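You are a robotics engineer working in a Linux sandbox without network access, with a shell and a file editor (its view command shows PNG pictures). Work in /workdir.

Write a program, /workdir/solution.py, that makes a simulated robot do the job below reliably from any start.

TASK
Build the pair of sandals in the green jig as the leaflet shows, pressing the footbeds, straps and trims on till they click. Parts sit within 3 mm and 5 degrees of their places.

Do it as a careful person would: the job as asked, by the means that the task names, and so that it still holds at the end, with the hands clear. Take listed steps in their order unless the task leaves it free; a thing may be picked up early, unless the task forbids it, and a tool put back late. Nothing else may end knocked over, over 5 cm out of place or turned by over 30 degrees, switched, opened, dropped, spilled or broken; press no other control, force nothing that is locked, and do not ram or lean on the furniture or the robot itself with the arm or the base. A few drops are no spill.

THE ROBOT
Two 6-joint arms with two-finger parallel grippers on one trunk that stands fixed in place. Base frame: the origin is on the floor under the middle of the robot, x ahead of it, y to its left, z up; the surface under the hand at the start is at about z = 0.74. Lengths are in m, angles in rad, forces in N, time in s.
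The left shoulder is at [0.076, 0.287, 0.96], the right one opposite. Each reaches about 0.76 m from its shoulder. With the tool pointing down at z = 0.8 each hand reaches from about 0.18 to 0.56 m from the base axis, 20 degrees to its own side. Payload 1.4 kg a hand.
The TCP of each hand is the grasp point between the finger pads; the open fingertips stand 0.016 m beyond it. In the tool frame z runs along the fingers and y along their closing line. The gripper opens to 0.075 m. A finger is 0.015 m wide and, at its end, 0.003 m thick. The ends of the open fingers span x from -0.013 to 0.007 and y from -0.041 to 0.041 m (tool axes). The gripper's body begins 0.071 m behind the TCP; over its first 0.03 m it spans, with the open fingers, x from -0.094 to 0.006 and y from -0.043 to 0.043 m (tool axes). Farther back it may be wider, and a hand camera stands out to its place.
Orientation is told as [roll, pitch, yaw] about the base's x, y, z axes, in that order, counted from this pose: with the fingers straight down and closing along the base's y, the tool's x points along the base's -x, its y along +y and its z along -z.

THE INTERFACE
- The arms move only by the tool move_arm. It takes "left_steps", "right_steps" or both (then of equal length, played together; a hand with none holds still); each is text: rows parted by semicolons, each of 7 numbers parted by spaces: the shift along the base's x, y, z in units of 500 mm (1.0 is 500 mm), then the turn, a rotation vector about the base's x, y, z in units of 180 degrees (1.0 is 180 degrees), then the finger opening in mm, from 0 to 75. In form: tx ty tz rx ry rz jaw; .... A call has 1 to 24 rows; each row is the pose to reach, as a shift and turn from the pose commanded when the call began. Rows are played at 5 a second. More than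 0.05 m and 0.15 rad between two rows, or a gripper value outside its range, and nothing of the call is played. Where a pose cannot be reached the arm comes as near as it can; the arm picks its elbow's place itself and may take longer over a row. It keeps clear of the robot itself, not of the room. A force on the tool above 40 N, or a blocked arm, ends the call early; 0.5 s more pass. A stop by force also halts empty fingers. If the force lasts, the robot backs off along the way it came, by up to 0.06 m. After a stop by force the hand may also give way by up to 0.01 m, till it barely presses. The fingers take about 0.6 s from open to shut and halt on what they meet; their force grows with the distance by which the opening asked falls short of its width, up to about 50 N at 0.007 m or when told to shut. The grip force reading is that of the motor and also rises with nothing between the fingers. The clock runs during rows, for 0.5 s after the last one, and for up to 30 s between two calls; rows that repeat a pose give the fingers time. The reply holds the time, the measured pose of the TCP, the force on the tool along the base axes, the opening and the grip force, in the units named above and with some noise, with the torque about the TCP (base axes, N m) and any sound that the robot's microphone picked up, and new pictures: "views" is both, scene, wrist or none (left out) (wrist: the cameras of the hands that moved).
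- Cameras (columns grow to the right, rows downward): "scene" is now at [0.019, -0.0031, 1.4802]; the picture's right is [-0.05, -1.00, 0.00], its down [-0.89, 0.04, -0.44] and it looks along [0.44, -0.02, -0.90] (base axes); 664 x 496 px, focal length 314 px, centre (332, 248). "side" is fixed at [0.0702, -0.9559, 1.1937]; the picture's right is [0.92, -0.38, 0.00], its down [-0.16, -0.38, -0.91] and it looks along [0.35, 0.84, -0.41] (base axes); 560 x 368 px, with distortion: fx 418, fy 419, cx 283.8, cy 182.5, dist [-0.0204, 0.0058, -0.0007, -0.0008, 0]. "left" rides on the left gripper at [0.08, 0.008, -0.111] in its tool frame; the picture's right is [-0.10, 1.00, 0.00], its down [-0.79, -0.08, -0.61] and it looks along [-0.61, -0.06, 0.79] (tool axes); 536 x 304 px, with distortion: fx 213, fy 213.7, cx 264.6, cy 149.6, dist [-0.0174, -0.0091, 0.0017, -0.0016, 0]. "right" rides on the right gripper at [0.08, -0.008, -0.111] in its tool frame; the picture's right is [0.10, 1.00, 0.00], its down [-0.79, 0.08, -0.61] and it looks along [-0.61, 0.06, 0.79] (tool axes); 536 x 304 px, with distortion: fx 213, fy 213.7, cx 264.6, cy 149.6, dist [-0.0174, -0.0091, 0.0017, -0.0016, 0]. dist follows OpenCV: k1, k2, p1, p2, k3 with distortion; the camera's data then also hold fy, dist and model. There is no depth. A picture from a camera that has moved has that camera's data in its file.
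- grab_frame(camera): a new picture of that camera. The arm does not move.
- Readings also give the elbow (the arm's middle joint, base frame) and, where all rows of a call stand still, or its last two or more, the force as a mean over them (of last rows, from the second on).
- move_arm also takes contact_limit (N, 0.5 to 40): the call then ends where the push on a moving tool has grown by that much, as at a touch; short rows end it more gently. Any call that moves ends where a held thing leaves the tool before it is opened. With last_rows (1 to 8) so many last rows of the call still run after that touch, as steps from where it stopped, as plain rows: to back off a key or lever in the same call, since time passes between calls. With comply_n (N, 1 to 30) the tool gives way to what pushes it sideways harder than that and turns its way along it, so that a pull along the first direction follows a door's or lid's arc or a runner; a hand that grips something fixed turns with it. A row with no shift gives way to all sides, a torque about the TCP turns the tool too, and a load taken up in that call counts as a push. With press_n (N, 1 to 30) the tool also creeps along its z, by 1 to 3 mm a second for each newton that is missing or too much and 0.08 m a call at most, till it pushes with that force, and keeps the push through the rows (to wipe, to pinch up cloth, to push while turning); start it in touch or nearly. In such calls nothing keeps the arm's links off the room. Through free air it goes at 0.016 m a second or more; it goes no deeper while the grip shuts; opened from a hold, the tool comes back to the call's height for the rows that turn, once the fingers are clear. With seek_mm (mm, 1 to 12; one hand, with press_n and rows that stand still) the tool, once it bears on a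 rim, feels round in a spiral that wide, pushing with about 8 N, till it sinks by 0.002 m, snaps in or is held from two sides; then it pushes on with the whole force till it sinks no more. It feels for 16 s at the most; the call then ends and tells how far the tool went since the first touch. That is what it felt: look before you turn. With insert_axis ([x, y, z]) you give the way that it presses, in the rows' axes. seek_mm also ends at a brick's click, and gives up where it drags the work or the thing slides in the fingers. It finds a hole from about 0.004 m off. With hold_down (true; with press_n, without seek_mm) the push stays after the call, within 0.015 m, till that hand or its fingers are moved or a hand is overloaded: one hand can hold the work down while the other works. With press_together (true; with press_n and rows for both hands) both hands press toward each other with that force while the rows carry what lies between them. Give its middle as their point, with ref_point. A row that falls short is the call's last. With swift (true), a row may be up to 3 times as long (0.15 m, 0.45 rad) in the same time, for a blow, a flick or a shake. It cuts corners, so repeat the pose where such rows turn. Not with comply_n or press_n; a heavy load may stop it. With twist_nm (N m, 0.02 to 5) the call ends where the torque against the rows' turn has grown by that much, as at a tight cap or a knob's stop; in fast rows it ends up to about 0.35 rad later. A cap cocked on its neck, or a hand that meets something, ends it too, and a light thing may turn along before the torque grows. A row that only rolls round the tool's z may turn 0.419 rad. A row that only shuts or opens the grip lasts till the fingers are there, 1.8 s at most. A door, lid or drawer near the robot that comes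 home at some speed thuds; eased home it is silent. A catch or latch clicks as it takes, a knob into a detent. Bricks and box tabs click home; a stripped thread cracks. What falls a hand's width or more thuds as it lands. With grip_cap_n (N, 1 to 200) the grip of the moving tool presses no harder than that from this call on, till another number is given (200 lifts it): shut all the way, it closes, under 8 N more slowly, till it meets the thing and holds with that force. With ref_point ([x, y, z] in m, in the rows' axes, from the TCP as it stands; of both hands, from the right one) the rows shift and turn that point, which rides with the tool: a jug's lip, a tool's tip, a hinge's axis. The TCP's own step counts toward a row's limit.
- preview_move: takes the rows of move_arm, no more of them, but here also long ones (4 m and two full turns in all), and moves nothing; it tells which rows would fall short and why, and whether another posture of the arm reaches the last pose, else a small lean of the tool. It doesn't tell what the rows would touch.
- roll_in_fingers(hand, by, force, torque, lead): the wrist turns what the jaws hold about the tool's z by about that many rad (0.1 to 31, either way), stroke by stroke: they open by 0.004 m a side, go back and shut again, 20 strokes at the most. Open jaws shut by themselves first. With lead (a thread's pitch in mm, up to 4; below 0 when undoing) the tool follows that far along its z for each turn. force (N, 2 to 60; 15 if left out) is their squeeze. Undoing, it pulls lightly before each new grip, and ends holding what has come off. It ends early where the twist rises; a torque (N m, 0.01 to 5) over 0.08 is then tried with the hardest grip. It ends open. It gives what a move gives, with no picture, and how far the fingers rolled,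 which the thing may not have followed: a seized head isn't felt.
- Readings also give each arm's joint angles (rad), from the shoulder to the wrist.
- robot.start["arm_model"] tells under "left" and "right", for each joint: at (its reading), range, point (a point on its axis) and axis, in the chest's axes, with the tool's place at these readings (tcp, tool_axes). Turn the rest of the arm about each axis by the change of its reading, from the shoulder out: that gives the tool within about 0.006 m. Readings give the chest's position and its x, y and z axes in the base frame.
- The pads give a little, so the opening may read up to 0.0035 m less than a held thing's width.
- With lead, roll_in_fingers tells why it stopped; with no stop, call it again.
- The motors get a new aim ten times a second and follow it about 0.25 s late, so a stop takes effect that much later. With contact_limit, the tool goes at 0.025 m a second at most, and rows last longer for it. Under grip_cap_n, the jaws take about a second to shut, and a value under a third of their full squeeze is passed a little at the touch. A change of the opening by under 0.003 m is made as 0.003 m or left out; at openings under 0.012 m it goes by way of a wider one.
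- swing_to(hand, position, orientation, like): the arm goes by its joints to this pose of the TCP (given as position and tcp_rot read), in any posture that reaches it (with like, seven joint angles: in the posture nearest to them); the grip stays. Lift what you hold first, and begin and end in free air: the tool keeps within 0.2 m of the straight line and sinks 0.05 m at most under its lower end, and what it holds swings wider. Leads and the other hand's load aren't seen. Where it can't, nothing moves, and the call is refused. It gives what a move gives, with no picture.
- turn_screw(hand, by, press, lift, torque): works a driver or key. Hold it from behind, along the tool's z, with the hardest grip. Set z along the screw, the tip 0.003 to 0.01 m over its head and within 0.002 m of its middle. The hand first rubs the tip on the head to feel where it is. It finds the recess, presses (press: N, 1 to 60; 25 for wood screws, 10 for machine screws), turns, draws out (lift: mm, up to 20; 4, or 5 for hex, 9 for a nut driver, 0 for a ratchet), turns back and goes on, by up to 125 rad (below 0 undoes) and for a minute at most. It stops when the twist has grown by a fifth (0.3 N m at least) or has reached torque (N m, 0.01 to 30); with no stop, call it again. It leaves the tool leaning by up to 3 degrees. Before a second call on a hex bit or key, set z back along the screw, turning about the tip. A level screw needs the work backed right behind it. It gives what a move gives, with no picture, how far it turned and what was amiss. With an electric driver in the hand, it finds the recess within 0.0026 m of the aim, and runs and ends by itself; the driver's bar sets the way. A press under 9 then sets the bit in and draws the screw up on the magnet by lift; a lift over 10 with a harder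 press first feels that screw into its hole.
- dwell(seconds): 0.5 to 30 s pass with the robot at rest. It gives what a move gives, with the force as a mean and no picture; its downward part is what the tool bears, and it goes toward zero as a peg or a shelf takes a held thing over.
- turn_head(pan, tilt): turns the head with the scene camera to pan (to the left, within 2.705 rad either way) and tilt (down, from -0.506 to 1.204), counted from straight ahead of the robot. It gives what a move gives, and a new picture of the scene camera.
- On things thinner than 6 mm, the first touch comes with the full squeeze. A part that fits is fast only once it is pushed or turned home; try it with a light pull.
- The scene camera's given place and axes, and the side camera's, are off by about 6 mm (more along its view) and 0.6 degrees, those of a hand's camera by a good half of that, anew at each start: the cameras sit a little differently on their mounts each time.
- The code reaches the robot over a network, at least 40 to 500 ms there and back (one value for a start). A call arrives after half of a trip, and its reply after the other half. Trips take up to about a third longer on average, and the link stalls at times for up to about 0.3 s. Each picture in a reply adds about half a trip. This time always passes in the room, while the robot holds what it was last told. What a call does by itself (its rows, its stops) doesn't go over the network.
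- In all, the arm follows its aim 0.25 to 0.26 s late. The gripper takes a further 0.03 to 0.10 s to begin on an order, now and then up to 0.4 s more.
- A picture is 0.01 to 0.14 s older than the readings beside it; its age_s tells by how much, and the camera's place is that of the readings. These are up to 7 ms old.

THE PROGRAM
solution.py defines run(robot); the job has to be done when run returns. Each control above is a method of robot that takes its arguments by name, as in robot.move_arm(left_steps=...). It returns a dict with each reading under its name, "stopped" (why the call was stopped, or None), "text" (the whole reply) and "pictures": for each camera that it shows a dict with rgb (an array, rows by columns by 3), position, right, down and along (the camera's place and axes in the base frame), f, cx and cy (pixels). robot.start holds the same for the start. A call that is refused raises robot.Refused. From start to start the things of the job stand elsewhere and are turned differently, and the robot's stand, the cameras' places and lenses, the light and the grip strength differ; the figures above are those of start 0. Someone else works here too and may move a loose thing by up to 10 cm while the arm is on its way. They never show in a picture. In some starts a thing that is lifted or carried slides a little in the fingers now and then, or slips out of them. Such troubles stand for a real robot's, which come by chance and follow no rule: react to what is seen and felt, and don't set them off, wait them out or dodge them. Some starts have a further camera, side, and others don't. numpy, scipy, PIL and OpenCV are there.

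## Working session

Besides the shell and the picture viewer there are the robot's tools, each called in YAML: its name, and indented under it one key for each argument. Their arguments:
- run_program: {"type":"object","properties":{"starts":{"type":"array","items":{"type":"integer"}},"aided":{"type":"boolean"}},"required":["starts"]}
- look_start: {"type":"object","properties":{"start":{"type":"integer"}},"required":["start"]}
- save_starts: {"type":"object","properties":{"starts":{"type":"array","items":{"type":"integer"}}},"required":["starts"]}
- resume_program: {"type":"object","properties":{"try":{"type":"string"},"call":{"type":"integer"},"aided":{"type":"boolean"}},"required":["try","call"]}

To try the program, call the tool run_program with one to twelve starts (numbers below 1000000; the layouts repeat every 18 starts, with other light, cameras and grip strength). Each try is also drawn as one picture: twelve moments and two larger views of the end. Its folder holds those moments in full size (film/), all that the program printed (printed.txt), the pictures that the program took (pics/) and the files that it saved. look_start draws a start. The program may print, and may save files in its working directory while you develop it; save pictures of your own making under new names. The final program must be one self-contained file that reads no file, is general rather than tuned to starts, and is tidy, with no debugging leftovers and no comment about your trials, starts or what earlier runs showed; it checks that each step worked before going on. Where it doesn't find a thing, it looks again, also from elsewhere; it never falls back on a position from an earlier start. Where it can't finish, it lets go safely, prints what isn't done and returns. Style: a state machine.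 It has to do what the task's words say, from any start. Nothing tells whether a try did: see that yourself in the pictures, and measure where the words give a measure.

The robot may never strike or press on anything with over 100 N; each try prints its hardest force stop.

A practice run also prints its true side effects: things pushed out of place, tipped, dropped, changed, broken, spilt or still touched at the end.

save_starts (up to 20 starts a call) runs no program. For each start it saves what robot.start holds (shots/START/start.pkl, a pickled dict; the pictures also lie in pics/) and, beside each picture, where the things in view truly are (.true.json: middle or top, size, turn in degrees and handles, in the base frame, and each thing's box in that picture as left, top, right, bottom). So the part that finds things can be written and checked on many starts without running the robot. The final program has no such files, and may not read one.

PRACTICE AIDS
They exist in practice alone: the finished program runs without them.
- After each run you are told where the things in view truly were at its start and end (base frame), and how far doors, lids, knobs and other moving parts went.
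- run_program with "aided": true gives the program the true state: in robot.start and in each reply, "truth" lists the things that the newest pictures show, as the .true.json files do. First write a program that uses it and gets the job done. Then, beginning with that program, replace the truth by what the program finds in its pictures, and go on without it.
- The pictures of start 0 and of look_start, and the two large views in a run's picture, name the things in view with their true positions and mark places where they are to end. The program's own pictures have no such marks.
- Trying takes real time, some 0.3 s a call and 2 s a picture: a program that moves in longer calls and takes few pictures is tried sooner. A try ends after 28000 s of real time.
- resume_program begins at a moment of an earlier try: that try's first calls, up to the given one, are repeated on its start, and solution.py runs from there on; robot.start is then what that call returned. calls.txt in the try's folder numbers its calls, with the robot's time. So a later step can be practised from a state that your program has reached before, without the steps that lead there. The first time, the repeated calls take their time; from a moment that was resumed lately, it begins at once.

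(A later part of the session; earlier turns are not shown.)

```bash
cd /workdir && cat src/e_vision.py src/f_finder.py
```

```text
# ---------------------------------------------------------------- fitting shapes to pictures

STEP = 0.5
TEMPLATE = np.arange(-3.25, 3.3, STEP)
CHANNELS = np.array([[1, 1, 1], [6, -6, 0], [0, 6, -6]]) / 3


class Picture:
    """One camera picture with its lens, its pose and the gripper parts that stand before it."""

    def __init__(self, data):
        self.rgb = np.asarray(data["rgb"], np.float32)
        self.size = np.array(self.rgb.shape[1::-1])
        self.focal = np.array([data["f"], data.get("fy", data["f"])], float)
        self.centre = np.array([data["cx"], data["cy"]], float)
        self.lens = np.array(data.get("dist", np.zeros(5)), float)
        axes = np.c_[data["right"], data["down"], data["along"]]
        self.pose = pose(Rotation.from_matrix(axes).as_matrix(), data["position"])
        self.blocked = np.zeros(self.rgb.shape[:2], np.uint8)

    def pixels(self, local):
        """Pixels of points told in the camera's frame."""
        x, y = np.moveaxis(np.clip(local[..., :2] / np.maximum(local[..., 2:], 1e-3), -1.7, 1.7), -1, 0)
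        k1, k2, p1, p2, _ = self.lens
        r = np.minimum(x * x + y * y, 2.8)
        gain = 1 + k1 * r + k2 * r * r
        return np.stack([x * gain + 2 * p1 * x * y + p2 * (r + 2 * x * x),
                         y * gain + p1 * (r + 2 * y * y) + 2 * p2 * x * y], -1) * self.focal + self.centre

    def project(self, points):
        return self.pixels(apply(invert(self.pose), points))

    def shows(self, points, margin=4):
        local = apply(invert(self.pose), points)
        return self.sees(self.pixels(local), margin) & (local[..., 2] > 0.03)

    def sees(self, pixels, margin=2):
        inside = ((pixels >= margin) & (pixels <= self.size - 1 - margin)).all(-1)
        u, v = np.moveaxis(np.clip(np.rint(pixels), 0, self.size - 1).astype(int), -1, 0)
        return inside & (self.blocked[v, u] == 0)

    def block(self, points, margin):
        """Leaves out what lies behind the convex hull of these points."""
        local = apply(invert(self.pose), points)
        if (local[:, 2] > 0.02).sum() > 2:
            hull = cv2.convexHull(np.rint(self.pixels(local[local[:, 2] > 0.02])).astype(np.int32))
            cv2.fillConvexPoly(self.blocked, hull, 1)
            cv2.polylines(self.blocked, [hull], True, 1, 2 * margin + 1)

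    def without(self, bodies):
        """A copy in which these bodies are left out."""
        other = copy.copy(self)
        other.blocked = self.blocked.copy()
        for shape, placement in bodies:
            other.block(apply(placement, shape.points), 3)
        return other

    def grain(self, point):
        """The size of a pixel at a point."""
        return apply(invert(self.pose), point)[..., 2] / self.focal[0]

    def sample(self, pixels):
        grid = pixels.reshape(len(pixels), -1, 2).astype(np.float32)
        values = cv2.remap(self.rgb, grid, None, cv2.INTER_LINEAR, borderMode=cv2.BORDER_REPLICATE)
        return values.reshape(*pixels.shape[:-1], 3)


def cast(camera, bodies, rays):
    """Inverse depth and expected colour along rays (x, y, 1) of a camera; the bench lies behind all."""
    corners, colours = [], []
    for shape, placement in bodies:
        corners.append(apply(invert(camera) @ placement, shape.points)[shape.faces])
        colours.append(shape.shades(placement))
    corners, colours = np.vstack(corners), np.vstack(colours)
    volume = np.linalg.det(corners)
    keep = (volume < -1e-14) & (corners[..., 2].max(1) > 0.01)
    corners, colours, volume = corners[keep], colours[keep], volume[keep]
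    flat = corners[..., :2] / np.maximum(corners[..., 2:], 1e-4)
    low, high = flat.min(1), flat.max(1)
    weights = np.cross(np.roll(corners, -1, 1), np.roll(corners, -2, 1)) / volume[:, None, None]
    nearness, seen = np.zeros(len(rays)), np.ones((len(rays), 3))
    cells = np.floor(rays[:, :2] / 0.15) @ (1000, 1)
    for cell in np.unique(cells):
        chosen = np.flatnonzero(cells == cell)
        bundle = rays[chosen]
        near = np.flatnonzero(((high >= bundle[:, :2].min(0)) & (low <= bundle[:, :2].max(0))).all(1))
        if len(near):
            a, b, c = (bundle @ weights[near, k].T for k in range(3))
            hits = np.where((a >= 0) & (b >= 0) & (c >= 0), a + b + c, 0)
            nearness[chosen] = hits.max(1)
            seen[chosen] = np.where(nearness[chosen, None] > 0, colours[near[hits.argmax(1)]], 1)
    return nearness, seen


class Contour:
    """Points on the visible edges of bodies, and how well the picture shows each edge beside its point."""

    def __init__(self, picture, bodies, others=(), count=350):
        self.picture = picture
        ends, index = self.edges(bodies)
        spans = norm(np.diff(picture.pixels(ends), axis=1)[:, 0])
        total = np.r_[0, np.cumsum(spans)]
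        pitch = max(1.5, total[-1] / count)
        marks = np.arange(pitch / 2, total[-1], pitch)
        edge = np.searchsorted(total, marks) - 1
        share = (marks - total[edge]) / spans[edge]
        direction = ends[edge, 1] - ends[edge, 0]
        local = ends[edge, 0] + direction * share[:, None]
        pixels = picture.pixels(local)
        tangent = picture.pixels(local + direction * 0.01) - pixels
        tangent /= np.maximum(norm(tangent), 1e-9)[:, None]
        self.local, self.pixels, self.normal = local, pixels, tangent[:, ::-1] * (1, -1)
        self.source = np.c_[index[edge], share]
        self.pitch = pitch
        self.keep(picture.sees(pixels, 4) & (local[:, 2] > 0.03) & (norm(tangent) > 0.5))
        if len(self.local):
            self.expect([*bodies, *others])

    def edges(self, bodies):
        ends, index = [], []
        for number, (shape, placement) in enumerate(bodies):
            relative = invert(self.picture.pose) @ placement
            local = apply(relative, shape.points)
            facing = ((shape.normals @ relative[:3, :3].T) * local[shape.faces[:, 0]]).sum(1) < 0
            first, second = facing[shape.edge_faces].T
            drawn = (first != second) | (shape.sharp & first)
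            drawn &= local[shape.edges, 2].max(1) > 0.03
            ends.append(local[shape.edges[drawn]])
            index.append(np.c_[np.full(drawn.sum(), number), shape.edges[drawn]])
        return np.vstack(ends), np.vstack(index)

    def keep(self, chosen):
        for name in ("local", "pixels", "normal", "source"):
            setattr(self, name, getattr(self, name)[chosen])

    def expect(self, bodies):
        """Drops hidden points, and keeps the change of colour that is due across each of the others."""
        rays = self.local / self.local[:, 2:]
        nearness, _ = cast(self.picture.pose, bodies, rays)
        shown = nearness < 1 / (self.local[:, 2] - 1 * MM)
        self.keep(shown)
        across = np.c_[self.normal / self.picture.focal, np.zeros(shown.sum())]
        fans = rays[shown, None] + across[:, None] * TEMPLATE[:, None]
        colours = cast(self.picture.pose, bodies, fans.reshape(-1, 3))[1].reshape(fans.shape)
        slope = ndimage.gaussian_filter1d(colours, 1.0 / STEP, axis=1, order=1, mode="nearest")
        slope /= colours.mean(1, keepdims=True) + 0.05
        trust = np.array([shape.channel_weights for shape, _ in bodies])[self.source[:, 0].astype(int), None]
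        weights = (slope @ CHANNELS.T * trust) @ CHANNELS * np.exp(-TEMPLATE ** 2 / 10)[:, None]
        power = (weights * slope).sum((1, 2))
        strong = power > 0.003
        self.keep(strong)
        self.template = weights[strong] / power[strong, None, None]
        self.worth = power[strong] / (power[strong] + 0.015)

    def search(self, reach):
        """Rates each place across the edges, and finds the edge-like ones to a part of a pixel."""
        half = int(reach / STEP)
        self.places = np.arange(-half, half + 1) * STEP
        wide = np.arange(-half, half + len(TEMPLATE)) * STEP + TEMPLATE[0]
        line = self.pixels[:, None] + self.normal[:, None] * wide[:, None]
        tangent = self.normal[:, None, ::-1] * (1, -1)
        colours = sum(self.picture.sample(line + tangent * k) for k in (-1.2, 0, 1.2)) / 3
        slope = ndimage.gaussian_filter1d(colours, 0.5 / STEP, axis=1, order=1, mode="nearest")
        windows = np.lib.stride_tricks.sliding_window_view(slope, len(TEMPLATE), axis=1)
        response = np.einsum("ntcs,nsc->ntc", windows, self.template)
        light = np.lib.stride_tricks.sliding_window_view(colours, len(TEMPLATE), axis=1).mean(-1) + 10
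        clear = np.lib.stride_tricks.sliding_window_view(self.picture.sees(line), len(TEMPLATE), axis=1)
        before, match, after = ((np.roll(response, k, 1) / light).sum(-1) for k in (1, 0, -1))
        self.open = clear[..., 3:-3].all(-1)
        peak = (match > before) & (match >= after) & (match > 0.2) & self.open
        peak[:, [0, -1]] = False
        self.found = self.places + STEP * np.clip((after - before) / (4 * match - 2 * before - 2 * after + 1e-9), -1, 1)
        self.rating = np.where(peak, np.clip(match / 0.6, 0, 1) * np.clip(3 / np.maximum(match, 1), 0, 1), 0)

    def motion(self, frame):
        """How far each point moves across its edge for small motions of the frame, in pixels."""
        relative = invert(self.picture.pose) @ frame
        arms = apply(invert(relative), self.local)
        slope = np.stack([((self.picture.pixels(self.local + axis * 1e-5) - self.pixels) * self.normal).sum(1)
                          for axis in relative[:3, :3].T], 1) / 1e-5
        return np.c_[slope, np.cross(arms, slope)]


@dataclass
class Estimate:
    """A pose, its uncertainty about its own axes, and the share of its edges that the picture bears out."""
    pose: np.ndarray
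    doubt: np.ndarray
    support: float = 0.0
    length: float = 0.0


def settle(slopes, found, rating, worth, start, pull, widths):
    """Robust least squares from `start`: each point goes to the best edge near where it is due."""
    state, rows = start, np.arange(len(slopes))
    for width in widths:
        misses = found - (slopes @ state)[:, None]
        closeness = rating / (1 + (misses / width) ** 2) ** 2
        best = closeness.argmax(1)
        weights = worth * closeness[rows, best] / max(width, 0.6) ** 2
        information = slopes.T @ (slopes * weights[:, None]) + np.eye(len(state))
        state = np.linalg.solve(information, slopes.T @ (weights * found[rows, best]) + pull)
    agreement = (rating * np.exp(-(found - (slopes @ state)[:, None]) ** 2 / 1.3)).max(1)
    return state, information, agreement


def fit(pictures, bodies, frame, doubt, others=(), rounds=3, count=350):
    """The pose of a frame that carries `bodies`, from its edges in pictures and a prior guess."""
    state = np.zeros(doubt.shape[1])
    information = np.eye(len(state))
    result = Estimate(frame, doubt)
    for attempt in range(rounds):
        placed = [(shape, result.pose @ placement) for shape, placement in bodies]
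        contours = [Contour(picture, placed, others, count) for picture in pictures]
        contours = [contour for contour in contours if len(contour.local) > 5]
        if not contours:
            return Estimate(frame, doubt)
        slopes = np.vstack([contour.motion(result.pose) for contour in contours]) @ doubt
        reach = np.clip(2.5 * np.percentile(norm(slopes), 90) + 2, 4, 30) if attempt == 0 else 4
        for contour in contours:
            contour.search(reach)
        found, rating, worth, clear = (np.concatenate([getattr(contour, name) for contour in contours])
                                       for name in ("found", "rating", "worth", "open"))
        pitch = np.concatenate([np.full(len(contour.local), contour.pitch) for contour in contours])
        worth = worth * np.minimum(pitch, 5) / 5
        starts = best_guesses(slopes, rating, worth, reach) if reach > 4 else [np.zeros(len(state))]
        widths = (2, 1.5, 1, 1, 0.6, 0.6) if attempt == 0 else (1.2, 0.8, 0.6, 0.5, 0.5)
        trials = [settle(slopes, found, rating, worth, start, -state, widths) for start in starts]
        step, information, agreement = max(
            trials, key=lambda trial: trial[2] @ worth - 0.25 * np.sum((state + trial[0]) ** 2))
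        state = state + step
        judged = clear[:, clear.shape[1] // 2] * worth
        result = Estimate(frame @ from_vector(doubt @ state), doubt,
                          agreement @ judged / max(judged.sum(), 1e-9), judged.sum() * 5)
    result.doubt = doubt @ np.linalg.cholesky(np.linalg.inv(information))
    return result


def best_guesses(slopes, rating, worth, reach):
    """Starting points spread over the prior, chosen by how many edges they meet."""
    strengths, directions = np.linalg.svd(slopes / np.sqrt(len(slopes)), full_matrices=False)[1:]
    loose = directions[strengths > 0.7]
    guesses = np.random.default_rng(0).normal(size=(min(3000, 12 ** len(loose) + 20), len(loose))) * 1.2 @ loose
    guesses[0] = 0
    width = np.clip(reach / 8, 1.0, 3.0)
    soft = np.minimum(ndimage.gaussian_filter1d(rating, width / STEP, axis=1) * 2.5 * width / STEP, 1)
    soft = np.pad(soft - soft.mean(1, keepdims=True), ((0, 0), (1, 1)))
    columns = np.clip(np.rint(guesses @ slopes.T / STEP).astype(int) + soft.shape[1] // 2, 0, soft.shape[1] - 1)
    scores = soft[np.arange(len(slopes)), columns] @ worth - 0.25 * (guesses ** 2).sum(1)
    chosen = [guesses[0]]
    for guess in guesses[np.argsort(-scores)[:60]]:
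        if len(chosen) < 7 and all(np.std(slopes @ (guess - other)) > 1.5 for other in chosen):
            chosen.append(guess)
    return chosen


def hunt(picture, bodies, frame, doubt, enough, others=(), tries=40):
    """Fits from guesses all over a wide prior, till one of them is borne out."""
    guesses = np.random.default_rng(1).normal(size=(tries, doubt.shape[1]))
    guesses[0] = 0
    best = Estimate(frame, doubt)
    for guess in guesses:
        found = fit([picture], bodies, frame @ from_vector(doubt @ guess), doubt * 0.6, others)
        if found.support * found.length > best.support * best.length:
            best = found
        if best.support > enough:
            break
    return fit([picture], bodies, best.pose, doubt * 0.6, others) if best.support else best


# ---------------------------------------------------------------- finding parts on the bench

WHITENING = np.array([[0.3, 0.4, 0.3], [2.5, -2.5, 0], [0, 1.8, -1.8]], np.float32)
PASS_MARKS = dict(zip(KINDS, (0.6, 0.6, 0.6, 0.62, 0.58, 0.6, 0.6, 0.5, 0.6)))


def logarithm(colours):
    return np.log(colours).astype(np.float32) @ WHITENING.T


def blur(image, width):
    return cv2.GaussianBlur(image, (0, 0), max(width, 0.1), borderType=cv2.BORDER_REPLICATE)


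class Overhead:
    """A square patch of a picture laid flat on the bench, with slow changes of light taken out."""

    HALO = 8 * MM

    def __init__(self, picture, centre, size, pitch):
        self.eye, self.pitch, self.size = picture.pose[:3, 3], pitch, size
        steps = (np.arange(size) - size // 2) * pitch
        self.corner = np.asarray(centre) + steps[0]
        x, y = np.meshgrid(steps + centre[0], steps + centre[1])
        local = apply(invert(picture.pose), np.stack([x, y, np.full_like(x, TABLE)], -1))
        pixels = picture.pixels(local)
        valid = (picture.sees(pixels) & (local[..., 2] > 0.03)).astype(np.float32)
        middle = size // 2
        grain = pitch / np.sqrt(abs(np.linalg.det([pixels[middle + 1, middle] - pixels[middle, middle],
                                                   pixels[middle, middle + 1] - pixels[middle, middle]])) + 1e-6)
        self.softness = np.hypot(min(0.7 * grain / pitch, 3), 0.7)
        self.seen = valid.mean()
        colours = blur(logarithm(picture.sample(pixels) + 8), 0.7) * valid[..., None]
        slow = blur(colours, self.HALO / pitch) / (blur(valid, self.HALO / pitch)[..., None] + 1e-6)
        detail = (colours - slow) * valid[..., None]
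        self.spectra = self.transform(detail, (detail ** 2).sum(-1), valid)

    def transform(self, *layers):
        return fft.rfft2(np.moveaxis(np.dstack(layers), -1, 0), (self.size, self.size))

    def template(self, shape, placement):
        """How the part would look here, the zone that tells of it, and the corner of both."""
        points = apply(placement, shape.points)
        flat = self.eye[:2] + (points - self.eye)[:, :2] * (self.eye[2] - TABLE) / (self.eye[2] - points[:, 2:])
        margin = 0.5 * self.HALO + 2 * self.pitch
        corner = np.minimum(flat.min(0), points[:, :2].min(0)) - margin
        size = np.clip((flat.max(0) + margin - corner) / self.pitch + 1, 1, self.size).astype(int)
        canvas = np.zeros((2 * size[1], 2 * size[0], 4), np.float32)
        facing = ((shape.normals @ placement[:3, :3].T) * (self.eye - points[shape.faces[:, 0]])).sum(1) > 0
        order = np.flatnonzero(facing)[np.argsort(points[shape.faces[facing], 2].mean(1))]
        triangles = np.rint((((flat - corner) / self.pitch) * 2 + 0.5) * 16).astype(np.int32)[shape.faces[order]]
        shades = np.c_[shape.shades(placement)[order] - 1, np.ones(len(order))]
        for triangle, shade in zip(triangles, shades.tolist()):
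            cv2.fillConvexPoly(canvas, triangle, shade, cv2.LINE_8, 4)
        canvas = cv2.resize(canvas, tuple(size.tolist()), interpolation=cv2.INTER_AREA)
        colours = logarithm(1 + 0.92 * blur(canvas[..., :3], self.softness))
        detail = colours - cv2.GaussianBlur(colours, (0, 0), self.HALO / self.pitch, borderType=cv2.BORDER_CONSTANT)
        zone = np.minimum(blur(canvas[..., 3], 0.25 * margin / self.pitch + 0.5) * 5, 1)
        return detail, zone, corner

    def match(self, shape, placement):
        """Slides the part over the patch: the likeness (1 at best) at each place, and the first place's shift."""
        detail, zone, corner = self.template(shape, placement)
        own = (detail ** 2).sum(-1) * zone
        products = self.spectra * self.transform(detail * zone[..., None], zone, 0.6 * own).conj()
        shared, total = fft.irfft2([products[:3].sum(0), products[3:].sum(0)], (self.size, self.size))
        rows, columns = self.size + 1 - np.array(zone.shape)
        return (2 * shared / (total + 0.4 * own.sum()))[:rows, :columns], self.corner - corner


def stances(kind):
    """The ways in which a part rests on the bench, each with the turn after which it looks the same."""
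    if kind in STRAPS:
        lying = shift(z=STRAPS[kind].band / 2 * MM) @ turn(y=np.pi / 2) @ shift(z=-STRAPS[kind].crown / 2 * MM)
        return [(lying, 2 * np.pi), (np.eye(4), np.pi)]
    return [(np.eye(4), 2 * np.pi / SYMMETRY[kind])]


@dataclass(eq=False)
class Part:
    kind: str
    side: int
    pose: np.ndarray
    score: float = 0.0
    grain: float = 0.0

    @property
    def identity(self):
        return self.kind, self.side

    @property
    def shape(self):
        return shape_of(self.kind, self.side)

    @property
    def points(self):
        return apply(self.pose, self.shape.points)

    @property
    def centre(self):
        return (self.points.min(0) + self.points.max(0)) / 2

    def overlaps(self, other):
        hulls = [cv2.convexHull(part.points[:, :2].astype(np.float32) / MM) for part in (self, other)]
        return cv2.intersectConvexConvex(*hulls)[0] > 0.25 * min(map(cv2.contourArea, hulls))


def candidates(picture, wanted, centre):
    """The likeliest places of each wanted (kind, side) within about 0.1 m of a point on the bench."""
    found, views = [], {}
    for kind, side in wanted:
        shape = shape_of(kind, side)
        radius = norm(shape.points - shape.points.mean(0)).max()
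        size, pitch = (120, 4 * MM) if kind in SOLE_HEIGHTS else (144, 2 * MM)
        view = views[pitch] = views.get(pitch) or Overhead(picture, centre, size, pitch)
        for stance, period in stances(kind) if view.seen > 0.02 else ():
            options = []
            count = int(np.ceil(period * radius / (3.6 * pitch)))
            for yaw in np.arange(count) * period / count:
                placement = shift(*centre, TABLE) @ turn(z=yaw) @ stance
                likeness, first = view.match(shape, placement)
                for _ in range(2):
                    best, place = cv2.minMaxLoc(likeness)[1::2]
                    if best > 0.3:
                        moved = shift(*first + np.array(place) * pitch) @ placement
                        options.append(Part(kind, side, moved, best))
                    cv2.circle(likeness, place, int(min(radius, 0.04) / pitch), 0, -1)
            found += distinct(options)[:3]
    return found


def distinct(parts):
    kept = []
    for part in sorted(parts, key=lambda part: -part.score + 40 * part.grain):
        if not any(part.overlaps(other) for other in kept):
            kept.append(part)
    return kept


def examine(picture, part):
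    """Fits a candidate's edges, and rates it by these and by its likeness."""
    found = fit([picture], [(part.shape, SAME)], part.pose, upright_spread(part.pose, (2, 2, 0.1), (0.1, 0.1, 3)),
                count=150)
    size, pitch = (144, 2 * MM) if part.kind in SOLE_HEIGHTS else (100, 1.5 * MM)
    better = Part(part.kind, part.side, found.pose, grain=picture.grain(part.centre))
    likeness, first = Overhead(picture, better.centre[:2], size, pitch).match(part.shape, found.pose)
    column, row = np.maximum(np.rint(-first / pitch).astype(int) - 1, 0)
    better.score = (likeness[row:row + 3, column:column + 3].max(initial=0) + found.support) / 2
    return better


def find_parts(picture, wanted, centres):
    """The parts that a picture shows near these points on the bench."""
    found = [part for centre in centres for part in candidates(picture, wanted, centre)]
    found = [examine(picture, part) for identity in wanted
             for part in distinct([part for part in found if part.identity == identity])[:6]]
    return distinct([part for part in found if part.score > PASS_MARKS[part.kind]
                     and picture.shows(part.points).mean() > 0.4
                     and (part.grain < 1.8 * MM or part.kind not in TRIMS)])
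```

```bash
cd /workdir && cat src/g_arm.py src/h_space.py
```

```text
# ---------------------------------------------------------------- where the hands truly are

WIDEST = 0.075
BACKLASH = 0.003
# Of each joint: its offset, its give under load (rad per N m) and its lag behind the last motion.
USUAL_ERRORS = np.array([[0, 0, 0, 0, 0, 0], [0, 0.7, 0.5, 9, 12, 7.5], [-2, 0, 0, 0, -1, -1]]) / 1000
ERROR_SPREADS = np.array([[20, 15, 15, 40, 40, 40], [0.01, 1, 1.5, 4, 4, 3], [1, 0.3, 0.3, 0.5, 1, 1]]) / 1000
# The same for how far the readings trail the command, and how much that scatters from move to move.
USUAL_LAGS = np.array([[0, 0, 0, 0, 0, 0], [0, 0, 0, 0, 0, 0], [2.2, 7, 5, 3, 0.8, 3]]) / 1000
LAG_SPREADS = np.array([[5, 6, 6, 6, 6, 6], [0, 1.5, 2, 5, 5, 5], [1, 3, 3, 2, 1, 1.5]]) / 1000
LAG_SCATTER = np.array([1, 2, 3.5, 2.5, 1, 1]) / 1000


def box(x0, x1, y0, y1, z0, z1):
    return np.array(list(itertools.product((x0, x1), (y0, y1), (z0, z1)))) * MM


class Arm:
    """One arm: its readings, what it was last told, and the errors that lie between readings and truth."""

    def __init__(self, side, reply):
        self.side, self.name = side, NAMES[side]
        self.errors, self.base, self.local = USUAL_ERRORS, np.eye(4), np.eye(4)
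        self.joints, self.slack, self.load = None, np.zeros(6), np.zeros(6)
        self.read(reply)
        self.aim, self.jaw, self.adrift = self.joints, min(self.opening, WIDEST), False
        self.lags, self.lag_covariance = USUAL_LAGS, LAG_SPREADS.T[:, None] ** 2 * np.eye(3)
        self.given_mount = invert(chain(side, self.joints)[0]) @ Picture(reply["pictures"][self.name]).pose
        self.fingertips = Estimate(invert(self.given_mount), reframe(self.given_mount) @ spread((2.2, 2.2, 4.5), 0.2))
        self.mount = self.given_mount

    def read(self, reply):
        rotation = pose(Rotation.from_euler("xyz", reply[self.name + "_tcp_rot"]).as_matrix())
        self.follow(shift(*reply[self.name + "_position"]) @ rotation @ DOWNWARD)
        self.opening = reply[self.name + "_grip_width"]
        self.force = np.array(reply[self.name + "_contact_force"])

    def follow(self, reading):
        joints = solve(self.side, reading)
        if self.joints is not None:
            self.slack = np.clip(self.slack + (joints - self.joints) / BACKLASH, -1, 1)
        self.joints = joints

    def causes(self, joints):
        slack = np.clip(self.slack + (joints - self.joints) / BACKLASH, -1, 1)
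        return np.array([np.ones(6), weight_torques(self.side, joints) + self.load, slack])

    @property
    def tool(self):
        joints = self.joints + (self.errors * self.causes(self.joints)).sum(0)
        return self.local @ self.base @ chain(self.side, joints)[0]

    @property
    def fingers(self):
        return fingers(self.tool, self.opening)

    def joints_for(self, tool):
        """The readings at which the tool truly has this pose."""
        true = solve(self.side, invert(self.local @ self.base) @ tool)
        joints = true - (self.errors * self.causes(self.joints)).sum(0)
        return true - (self.errors * self.causes(joints)).sum(0)

    def rough_joints(self, tools):
        """The same for many poses, without the errors that depend on load."""
        return solve(self.side, invert(self.base) @ tools) - self.errors[0]

    def aim_for(self, joints):
        return joints + (self.lags * self.causes(joints)).sum(0)

    def torques(self, joints, force):
        """What an upward force on the fingertips does about each joint."""
        return torques(self.side, joints, apply(chain(self.side, joints)[0], (0, 0, 0.008)), (0, 0, force))

    def pushing_aim(self, joints, slack, force):
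        """The command that makes the hand push straight down in this posture."""
        lag = (self.lags * [np.ones(6), weight_torques(self.side, joints), slack]).sum(0)
        return joints + lag - self.torques(joints, force) / STIFFNESS

    def balls(self, joints):
        """The links and the hand in one or many postures."""
        tools = self.base @ chain(self.side, joints + self.errors[0])[0]
        return np.concatenate([link_balls(self.side, joints), carry(tools, hand_balls(self.jaw or self.opening))], -2)

    def learn_lag(self):
        """A Kalman step for each joint, after a move through free air."""
        causes = self.causes(self.joints).T
        self.lag_covariance[:, 0, 0] += (0.3 * LAG_SCATTER) ** 2
        pull = np.einsum("jab,jb->ja", self.lag_covariance, causes)
        gain = pull / ((pull * causes).sum(1) + LAG_SCATTER ** 2)[:, None]
        miss = np.clip(self.aim - self.aim_for(self.joints), -0.02, 0.02)
        self.lags = self.lags + (gain * miss[:, None]).T
        self.lag_covariance = self.lag_covariance - gain[:, :, None] * pull[:, None]

    def picture(self, reply):
        picture = Picture(reply["pictures"][self.name])
        self.follow(picture.pose @ invert(self.given_mount))
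        picture.pose = self.tool @ self.mount
        width = 500 * self.opening + 27
        picture.block(apply(self.tool, box(-94, 8, -width, width, -56, -110)), 2)
        picture.block(apply(self.tool, box(-94, 8, -45, 45, -66, -130)), 2)
        return picture

    def find_fingers(self, picture):
        """Measures how the camera sits on the hand, from the fingers' outlines."""
        found = fit([picture], fingers(np.eye(4), self.opening), picture.pose @ self.fingertips.pose,
                    self.fingertips.doubt)
        if found.support > 0.6:
            self.fingertips = Estimate(invert(picture.pose) @ found.pose, found.doubt, found.support)
            self.mount = invert(self.fingertips.pose)
        self.view = picture.without(fingers(picture.pose @ self.fingertips.pose, self.opening))


class Calibration:
    """Finds the arms' errors and the jig's pose from all that the hands' cameras have seen of the jig.

    The unknowns: six of the jig and the trunk, then for each arm its joints' errors, its camera and its base.
    """

    JIG_DOUBT = spread((15, 15, 0), (0, 0, 2))[:, [0, 1, 5]]
    TRUNK_DOUBT = reframe(shift(z=LINKS[0, 2])) @ spread((0, 0, 4), (0.5, 1.2, 0))[:, 2:5]
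    OWN = {1: slice(6, 36), -1: slice(36, 66)}

    def __init__(self, arms, jig):
        self.arms, self.first_guess, self.jig = arms, jig, jig
        self.sightings = []
        self.state, self.covariance = np.zeros(66), np.eye(66)

    @staticmethod
    def base_doubt(arm):
        return reframe(shift(*LINKS[0] * (1, arm.side, 1))) @ spread(2, 0.25)

    def predict(self, arm, joints, causes):
        """The jig as the camera should see it, how that depends on the unknowns, and its scatter."""
        joints = joints + (arm.errors * causes).sum(0)
        tool = arm.base @ chain(arm.side, joints)[0]
        at_base, at_tool = reframe(invert(self.jig) @ arm.base), reframe(invert(self.jig) @ tool)
        motions = at_base @ screws(arm.side, joints)
        slopes = np.zeros((6, len(self.state)))
        slopes[:, :6] = np.c_[self.JIG_DOUBT, -at_base @ self.TRUNK_DOUBT]
        slopes[:, self.OWN[arm.side]] = np.hstack([*(-motions * (causes * ERROR_SPREADS)[:, None]),
                                                   at_tool @ arm.fingertips.doubt, -at_base @ self.base_doubt(arm)])
        scatter = np.c_[motions * (0.0008, 0.0003, 0.0003, 0.0005, 0.0006, 0.0006), at_tool @ spread(0.25, 0.08)]
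        return invert(tool @ arm.mount) @ self.jig, slopes, scatter @ scatter.T

    def doubt(self, arm):
        """How unsure the jig's pose is from where the camera stands now."""
        _, slopes, scatter = self.predict(arm, arm.joints, arm.causes(arm.joints))
        return np.linalg.cholesky(slopes @ self.covariance @ slopes.T + scatter)

    def gain(self, arm, joints):
        """How much a look from this posture would tell."""
        _, slopes, scatter = self.predict(arm, joints, arm.causes(joints))
        noise = scatter + spread(0.5, 0.2) ** 2
        return np.linalg.slogdet(slopes @ self.covariance @ slopes.T + noise)[1] - np.linalg.slogdet(noise)[1]

    def add(self, arm, picture, found):
        self.sightings.append((arm, arm.joints, arm.causes(arm.joints), invert(picture.pose) @ found.pose,
                               found.doubt @ found.doubt.T))
        for _ in range(2 if len(self.sightings) < 12 else 1):
            self.improve()

    def improve(self):
        information, pull = np.eye(len(self.state)), -self.state
        for arm, joints, causes, seen, noise in self.sightings:
            due, slopes, scatter = self.predict(arm, joints, causes)
            miss = to_vector(invert(due) @ seen)
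            weights = np.linalg.inv(noise + scatter)
            if len(self.sightings) > 12:
                weights /= 1 + miss @ weights @ miss / 40
            information += slopes.T @ weights @ slopes
            pull = pull + slopes.T @ weights @ miss
        self.covariance = np.linalg.inv(information)
        self.state = self.state + self.covariance @ pull
        self.jig = self.first_guess @ from_vector(self.JIG_DOUBT @ self.state[:3])
        for arm in self.arms:
            errors, camera, base = np.split(self.state[self.OWN[arm.side]], (18, 24))
            arm.errors = USUAL_ERRORS + errors.reshape(3, 6) * ERROR_SPREADS
            arm.mount = invert(arm.fingertips.pose @ from_vector(arm.fingertips.doubt @ camera))
            arm.base = from_vector(self.TRUNK_DOUBT @ self.state[3:6] + self.base_doubt(arm) @ base)


# ---------------------------------------------------------------- moving

class Rig:
    """The robot's controls, told in true poses."""

    def __init__(self, robot):
        self.robot = robot
        self.arms = {side: Arm(side, robot.start) for side in SIDES}
        self.snaps = 0

    def call(self, control, **arguments):
        reply = getattr(self.robot, control)(**arguments)
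        for arm in self.arms.values():
            arm.read(reply)
        self.snaps += reply["text"].count("snap")
        return reply

    def play(self, arm, postures, **options):
        """Sends postures as rows."""
        for batch in np.array_split(postures, (len(postures) + 23) // 24):
            start, *tools = chain(arm.side, [arm.aim, *batch])[0]
            rows = [[*offset(start, tool) / np.repeat((0.5, np.pi), 3), arm.jaw / MM] for tool in tools]
            text = "; ".join(" ".join(f"{value:.6f}" for value in row) for row in rows)
            stopped = self.call("move_arm", **{arm.name + "_steps": text}, **options)["stopped"]
            arm.aim = batch[-1]
            if stopped:
                arm.adrift = True
                raise Trouble(f"the {arm.name} arm was stopped: {stopped}")

    def sweep(self, arm, aims, pace=0.04):
        """Goes through these commands, by the joints, in rows of at most `pace`."""
        postures = [arm.aim]
        for aim in aims:
            tools = chain(arm.side, np.linspace(postures[-1], aim, 21))[0]
            steps = np.array([offset(a, b) for a, b in zip(tools, tools[1:])])
            count = 20 * max(norm(steps[:, :3]).max() / pace, norm(steps[:, 3:]).max() / 0.135)
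            postures += list(np.linspace(postures[-1], aim, int(count) + 2)[1:])
        self.play(arm, postures[1:])

    def arrive(self, arm):
        """Checks a move through free air, and learns from it."""
        if abs(arm.aim - arm.aim_for(arm.joints)).max() > 0.05:
            arm.adrift = True
            raise Trouble(f"the {arm.name} arm fell short of its aim")
        arm.learn_lag()

    def glide(self, arm, tool, pace=0.02, free=True):
        """Goes to a pose in a straight line."""
        start = arm.tool
        way = offset(start, tool)
        shares = np.linspace(0, 1, int(max(norm(way[:3]) / 0.02, norm(way[3:]) / 0.1)) + 2)[1:]
        self.sweep(arm, [arm.aim_for(arm.joints_for(displaced(start, way * share))) for share in shares], pace)
        if free:
            self.arrive(arm)

    def steer(self, arm, tool, across=1 * MM, upright=2 * MM, tries=3, pace=0.02):
        """Glides to a pose, and corrects till it is near enough."""
        for _ in range(tries):
            self.glide(arm, tool, pace)
            miss = offset(arm.tool, tool)
            if norm(miss[:2]) < across and abs(miss[2]) < upright:
                break

    def grip(self, arm, opening, force=200):
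        arm.jaw = min(opening, WIDEST)
        self.play(arm, [arm.aim] * 3, grip_cap_n=force)

    def bear_down(self, arm, tool, force, pace=0.008):
        """Pushes straight down on what the hand rests on, with the hand kept over this pose."""
        tool = shift(z=arm.tool[2, 3] - tool[2, 3]) @ tool
        arm.load = arm.torques(arm.joints, force)
        joints = arm.joints_for(tool)
        self.sweep(arm, [arm.pushing_aim(joints, np.zeros(6), force)], pace)

    def feel_around(self, arm, tool, radius, force):
        """Leans on the work and circles outward from a pose, so that a held part drops into its place."""
        turns = np.arange(19)
        ring = np.exp(2j * np.pi * turns / 6.5) * radius * (0.35 + 0.65 * (turns + 1) / len(turns))
        slack, before, aims = arm.slack, arm.joints, []
        for row, point in enumerate([0, 0, 0, *ring, 0, 0]):
            joints = arm.joints_for(shift(point.real, point.imag) @ tool)
            slack, before = np.clip(slack + (joints - before) / BACKLASH, -1, 1), joints
            aims.append(arm.pushing_aim(joints, slack, force * min(row / 2, 1)))
        self.play(arm, aims)

    def take_stock(self, arm):
        """Sets the command anew, where a stop has left it unknown."""
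        arm.load = np.zeros(6)
        reading = chain(arm.side, arm.aim_for(arm.joints))[0]
        angles = Rotation.from_matrix((reading @ DOWNWARD)[:3, :3]).as_euler("xyz")
        arm.aim, arm.adrift = arm.aim_for(arm.joints), False
        self.call("swing_to", hand=arm.name, position=reading[:3, 3].tolist(), orientation=angles.tolist())

    def look(self, arm):
        return arm.picture(self.robot.grab_frame(camera=arm.name))


# ---------------------------------------------------------------- free space

# The robot keeps these balls of its hands (x, y, z, radius) out of the box around its stand.
GUARDS = np.array([(88, 10, -129, 22), (88, -10, -129, 22), (-32, 0, -65, 77), (-75, 26, -76, 49), (-81, -43, -74, 32),
                   (-26, 6, -168, 55)]) * MM
STAND = np.array([(-0.3, -0.421, 0.821), (0.153, 0.421, 0.86)])
PARKED = {side: shift(0.12, 0.6 * side, 1.0) @ turn(z=1.3 * side) @ DOWNWARD for side in SIDES}


def row_of(start, end, radius, count):
    return np.c_[np.linspace(start, end, count), np.full(count, radius)]


def hand_balls(opening):
    """The hand as balls (x, y, z, radius) in the tool's frame, for one or many openings."""
    finger = np.vstack([row_of((-3.4, 1.5, 14.3), (4.2, 1.5, 14.3), 1.5, 3), row_of((-8, 2, 8), (3.7, 2, 8), 2, 3),
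                        row_of((-13, 2.6, 2), (3, 2.6, 2), 2.6, 3), row_of((-19, 3.2, -6), (3, 3.2, -6), 3, 3),
                        row_of((-27, 5, -15), (2, 5, -15), 4, 4), row_of((-34, 7.5, -26), (0, 7.5, -26), 6, 4),
                        row_of((-44, 10, -40), (-2, 10, -40), 8, 4), row_of((-83, 12, -60), (-4, 12, -58), 10, 6)])
    rest = np.vstack([*(row_of((-76, y, -86), (-12, y, -86), 22, 3) for y in (-26, 0, 26)),
                      row_of((-44, 0, -120), (-44, 0, -210), 38, 3), row_of((5, 0, -123), (55, 0, -123), 14, 3),
                      (87, 0, -121, 25)])
    balls = np.vstack([finger, finger * (1, -1, 1, 1), rest]) * MM
    travel = np.outer(np.repeat((0.5, -0.5, 0), (len(finger), len(finger), len(rest))), (0, 1, 0, 0))
    return balls + np.multiply.outer(opening, travel)


def carry(poses, balls):
    """Balls moved by each of many poses."""
    centres = balls[..., :3] @ np.swapaxes(poses[..., :3, :3], -1, -2) + poses[..., None, :3, 3]
    return np.concatenate([centres, np.broadcast_to(balls[..., 3:], (*centres.shape[:-1], 1))], -1)


def link_balls(side, joints):
    """The upper arm, the forearm and the wrist's motors as balls."""
    _, places, axes = chain(side, joints)
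    centres = np.concatenate([np.linspace(places[..., 0, :], places[..., 2, :], 5, axis=-2),
                              np.linspace(places[..., 2, :], places[..., 3, :], 5, axis=-2)[..., 1:, :],
                              places[..., 4:5, :] + 0.045 * axes[..., 4:5, :]], -2)
    return np.concatenate([centres, np.full((*centres.shape[:-1], 1), 0.045)], -1)


def gaps(first, second):
    """The least gap between two sets of balls; either may hold many sets."""
    a, b = first[..., :3], second[..., :3]
    squares = (a * a).sum(-1)[..., None] + (b * b).sum(-1)[..., None, :] - 2 * a @ np.swapaxes(b, -1, -2)
    return (np.sqrt(np.maximum(squares, 0)) - first[..., 3:] - second[..., None, :, 3]).min((-1, -2))


def stand_gap(balls, rim=0.0):
    beyond = np.maximum(STAND[0] - balls[..., :3], balls[..., :3] - STAND[1] - (0, 0, rim))
    return (norm(np.maximum(beyond, 0)) - balls[..., 3]).min(-1)


@functools.cache
def skin(shape, pitch):
    """Points all over a shape, about `pitch` apart, as balls of no size."""
    random, corners = np.random.default_rng(0), shape.points[shape.faces]
    areas = norm(np.cross(corners[:, 1] - corners[:, 0], corners[:, 2] - corners[:, 0]))
    faces = random.choice(len(areas), int(4 * areas.sum() / pitch ** 2) + 100, p=areas / areas.sum())
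    points = np.vstack([shape.points, np.einsum("nk,nkc->nc", random.dirichlet((1, 1, 1), len(faces)), corners[faces])])
    return np.pad(points[np.unique(np.floor(points / pitch), axis=0, return_index=True)[1]], ((0, 0), (0, 1)))


class Terrain:
    """The height of all that stands on the bench, widened by several margins."""

    PITCH, CORNER, SIZE = 2.5 * MM, np.array([0.0, -0.9]), (360, 720)
    MARGINS = np.array([1, 2, 3, 4, 6, 8, 11, 15, 20, 26, 33])

    def __init__(self, ground, bodies):
        heights = ground.copy()
        for shape, placement in bodies:
            corners = apply(placement, shape.points)[shape.faces]
            cells = np.rint((corners[..., :2] - self.CORNER) / self.PITCH * 16).astype(np.int32)[..., ::-1].copy()
            tops = corners[..., 2].max(1)
            layer = np.zeros_like(heights)
            for face in np.argsort(tops):
                cv2.fillConvexPoly(layer, cells[face], tops[face], cv2.LINE_8, 4)
            heights = np.maximum(heights, layer)
        levels = []
        for step in range(1, self.MARGINS[-1] + 1):
            heights = cv2.dilate(heights, cv2.getStructuringElement(cv2.MORPH_CROSS if step % 2 else 0, (3, 3)))
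            if step in self.MARGINS:
                levels.append(heights)
        self.levels = np.array(levels)

    @classmethod
    def cells(cls, points):
        index = np.rint((points[..., :2] - cls.CORNER) / cls.PITCH).astype(int)
        return tuple(np.moveaxis(np.clip(index, 0, np.subtract(cls.SIZE, 1)), -1, 0))

    @classmethod
    def grid(cls):
        cells = np.stack(np.indices(cls.SIZE), -1) * cls.PITCH + cls.CORNER
        return np.dstack([cells, np.full(cls.SIZE, TABLE)])

    def clearance(self, balls, beside, below):
        """How far each set of balls may sink before one comes within these margins of something."""
        wanted = (balls[..., 3] + beside) / self.PITCH - 0.5
        level = np.minimum(np.searchsorted(self.MARGINS, wanted), len(self.MARGINS) - 1)
        return (balls[..., 2] - balls[..., 3] - below - self.levels[(level, *self.cells(balls))]).min(-1)


class Bench:
    """Where the bench is bare, and how tall the strange things on it may be, from the head's picture."""

    LEAN = 15 * DEG

    def __init__(self, picture):
        self.picture = picture
        colours = logarithm(blur(picture.rgb, 1.5) + 8)
        grid = Terrain.grid()
        pixels = np.clip(np.rint(picture.project(grid)), 0, picture.size - 1).astype(int)
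        middle = colours[pixels[120:280, 160:560, 1], pixels[120:280, 160:560, 0]].reshape(-1, 3)
        self.colour = np.median(middle, 0)
        change = colours - self.colour
        bare = (norm(change[..., 1:]) < 0.25) & (abs(change[..., 0] + 0.1) < 0.4)
        bare = ndimage.binary_opening(bare, iterations=3)
        labels = ndimage.label(bare)[0]
        self.strange = (labels != np.bincount(labels[bare]).argmax()).astype(np.uint8)
        outline = cv2.convexHull(np.argwhere(self.strange[pixels[..., 1], pixels[..., 0]] == 0)[:, ::-1].astype(np.int32))
        self.area = cv2.fillConvexPoly(np.zeros(Terrain.SIZE, np.uint8), outline, 1)
        self.inner = cv2.erode(self.area, np.ones((13, 13), np.uint8))
        self.heights = None

    def explain(self, shape, placement):
        """Takes a known thing out of the strange ones."""
        hull = cv2.convexHull(np.rint(self.picture.project(apply(placement, shape.points))).astype(np.int32))
        cv2.fillConvexPoly(self.strange, hull, 0)
        cv2.polylines(self.strange, [hull], True, 0, 15)
        self.heights = None

    @property
    def ground(self):
        """A strange thing is taken to be as tall as its outline allows, and to lean back like a leaflet."""
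        if self.heights is None:
            strange = ndimage.binary_opening(self.strange, iterations=3)
            self.heights = np.full(Terrain.SIZE, TABLE, np.float32)
            cells = np.nonzero(self.inner)
            points = Terrain.grid()[cells]
            for height in TABLE + np.arange(1, 27) * 0.01:
                u, v = np.clip(np.rint(self.picture.project(points)), 0, self.picture.size - 1).astype(int).T
                cells, points = tuple(index[strange[v, u]] for index in cells), points[strange[v, u]]
                self.heights[cells] = points[:, 2] = height
            slope = (Terrain.grid()[..., 0] / np.tan(self.LEAN)).astype(np.float32)
            self.heights = np.minimum.accumulate(self.heights - slope) + slope
        return self.heights


def find_jig(picture):
    """The jig's pose from the green in the head's picture, or None."""
    grid = Terrain.grid()[80:300:2, 240:480:2] + (0, 0, PLATE * MM)
    red, green, blue = np.moveaxis(picture.sample(picture.project(grid)), -1, 0)
    greenish = ((green > 1.02 * red) & (green > 0.95 * blue) & (green > 50)).astype(np.float32)
    column, row = cv2.minMaxLoc(cv2.blur(greenish, (54, 50), borderType=cv2.BORDER_CONSTANT))[3]
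    found = hunt(picture, [(JIG, np.eye(4))], shift(*grid[row, column]), spread((10, 10, 0.01), (0.01, 0.01, 3)), 0.7)
    return shift(*found.pose[:2, 3], TABLE + PLATE * MM) @ turn(z=heading(found.pose)) if found.support > 0.5 else None
```

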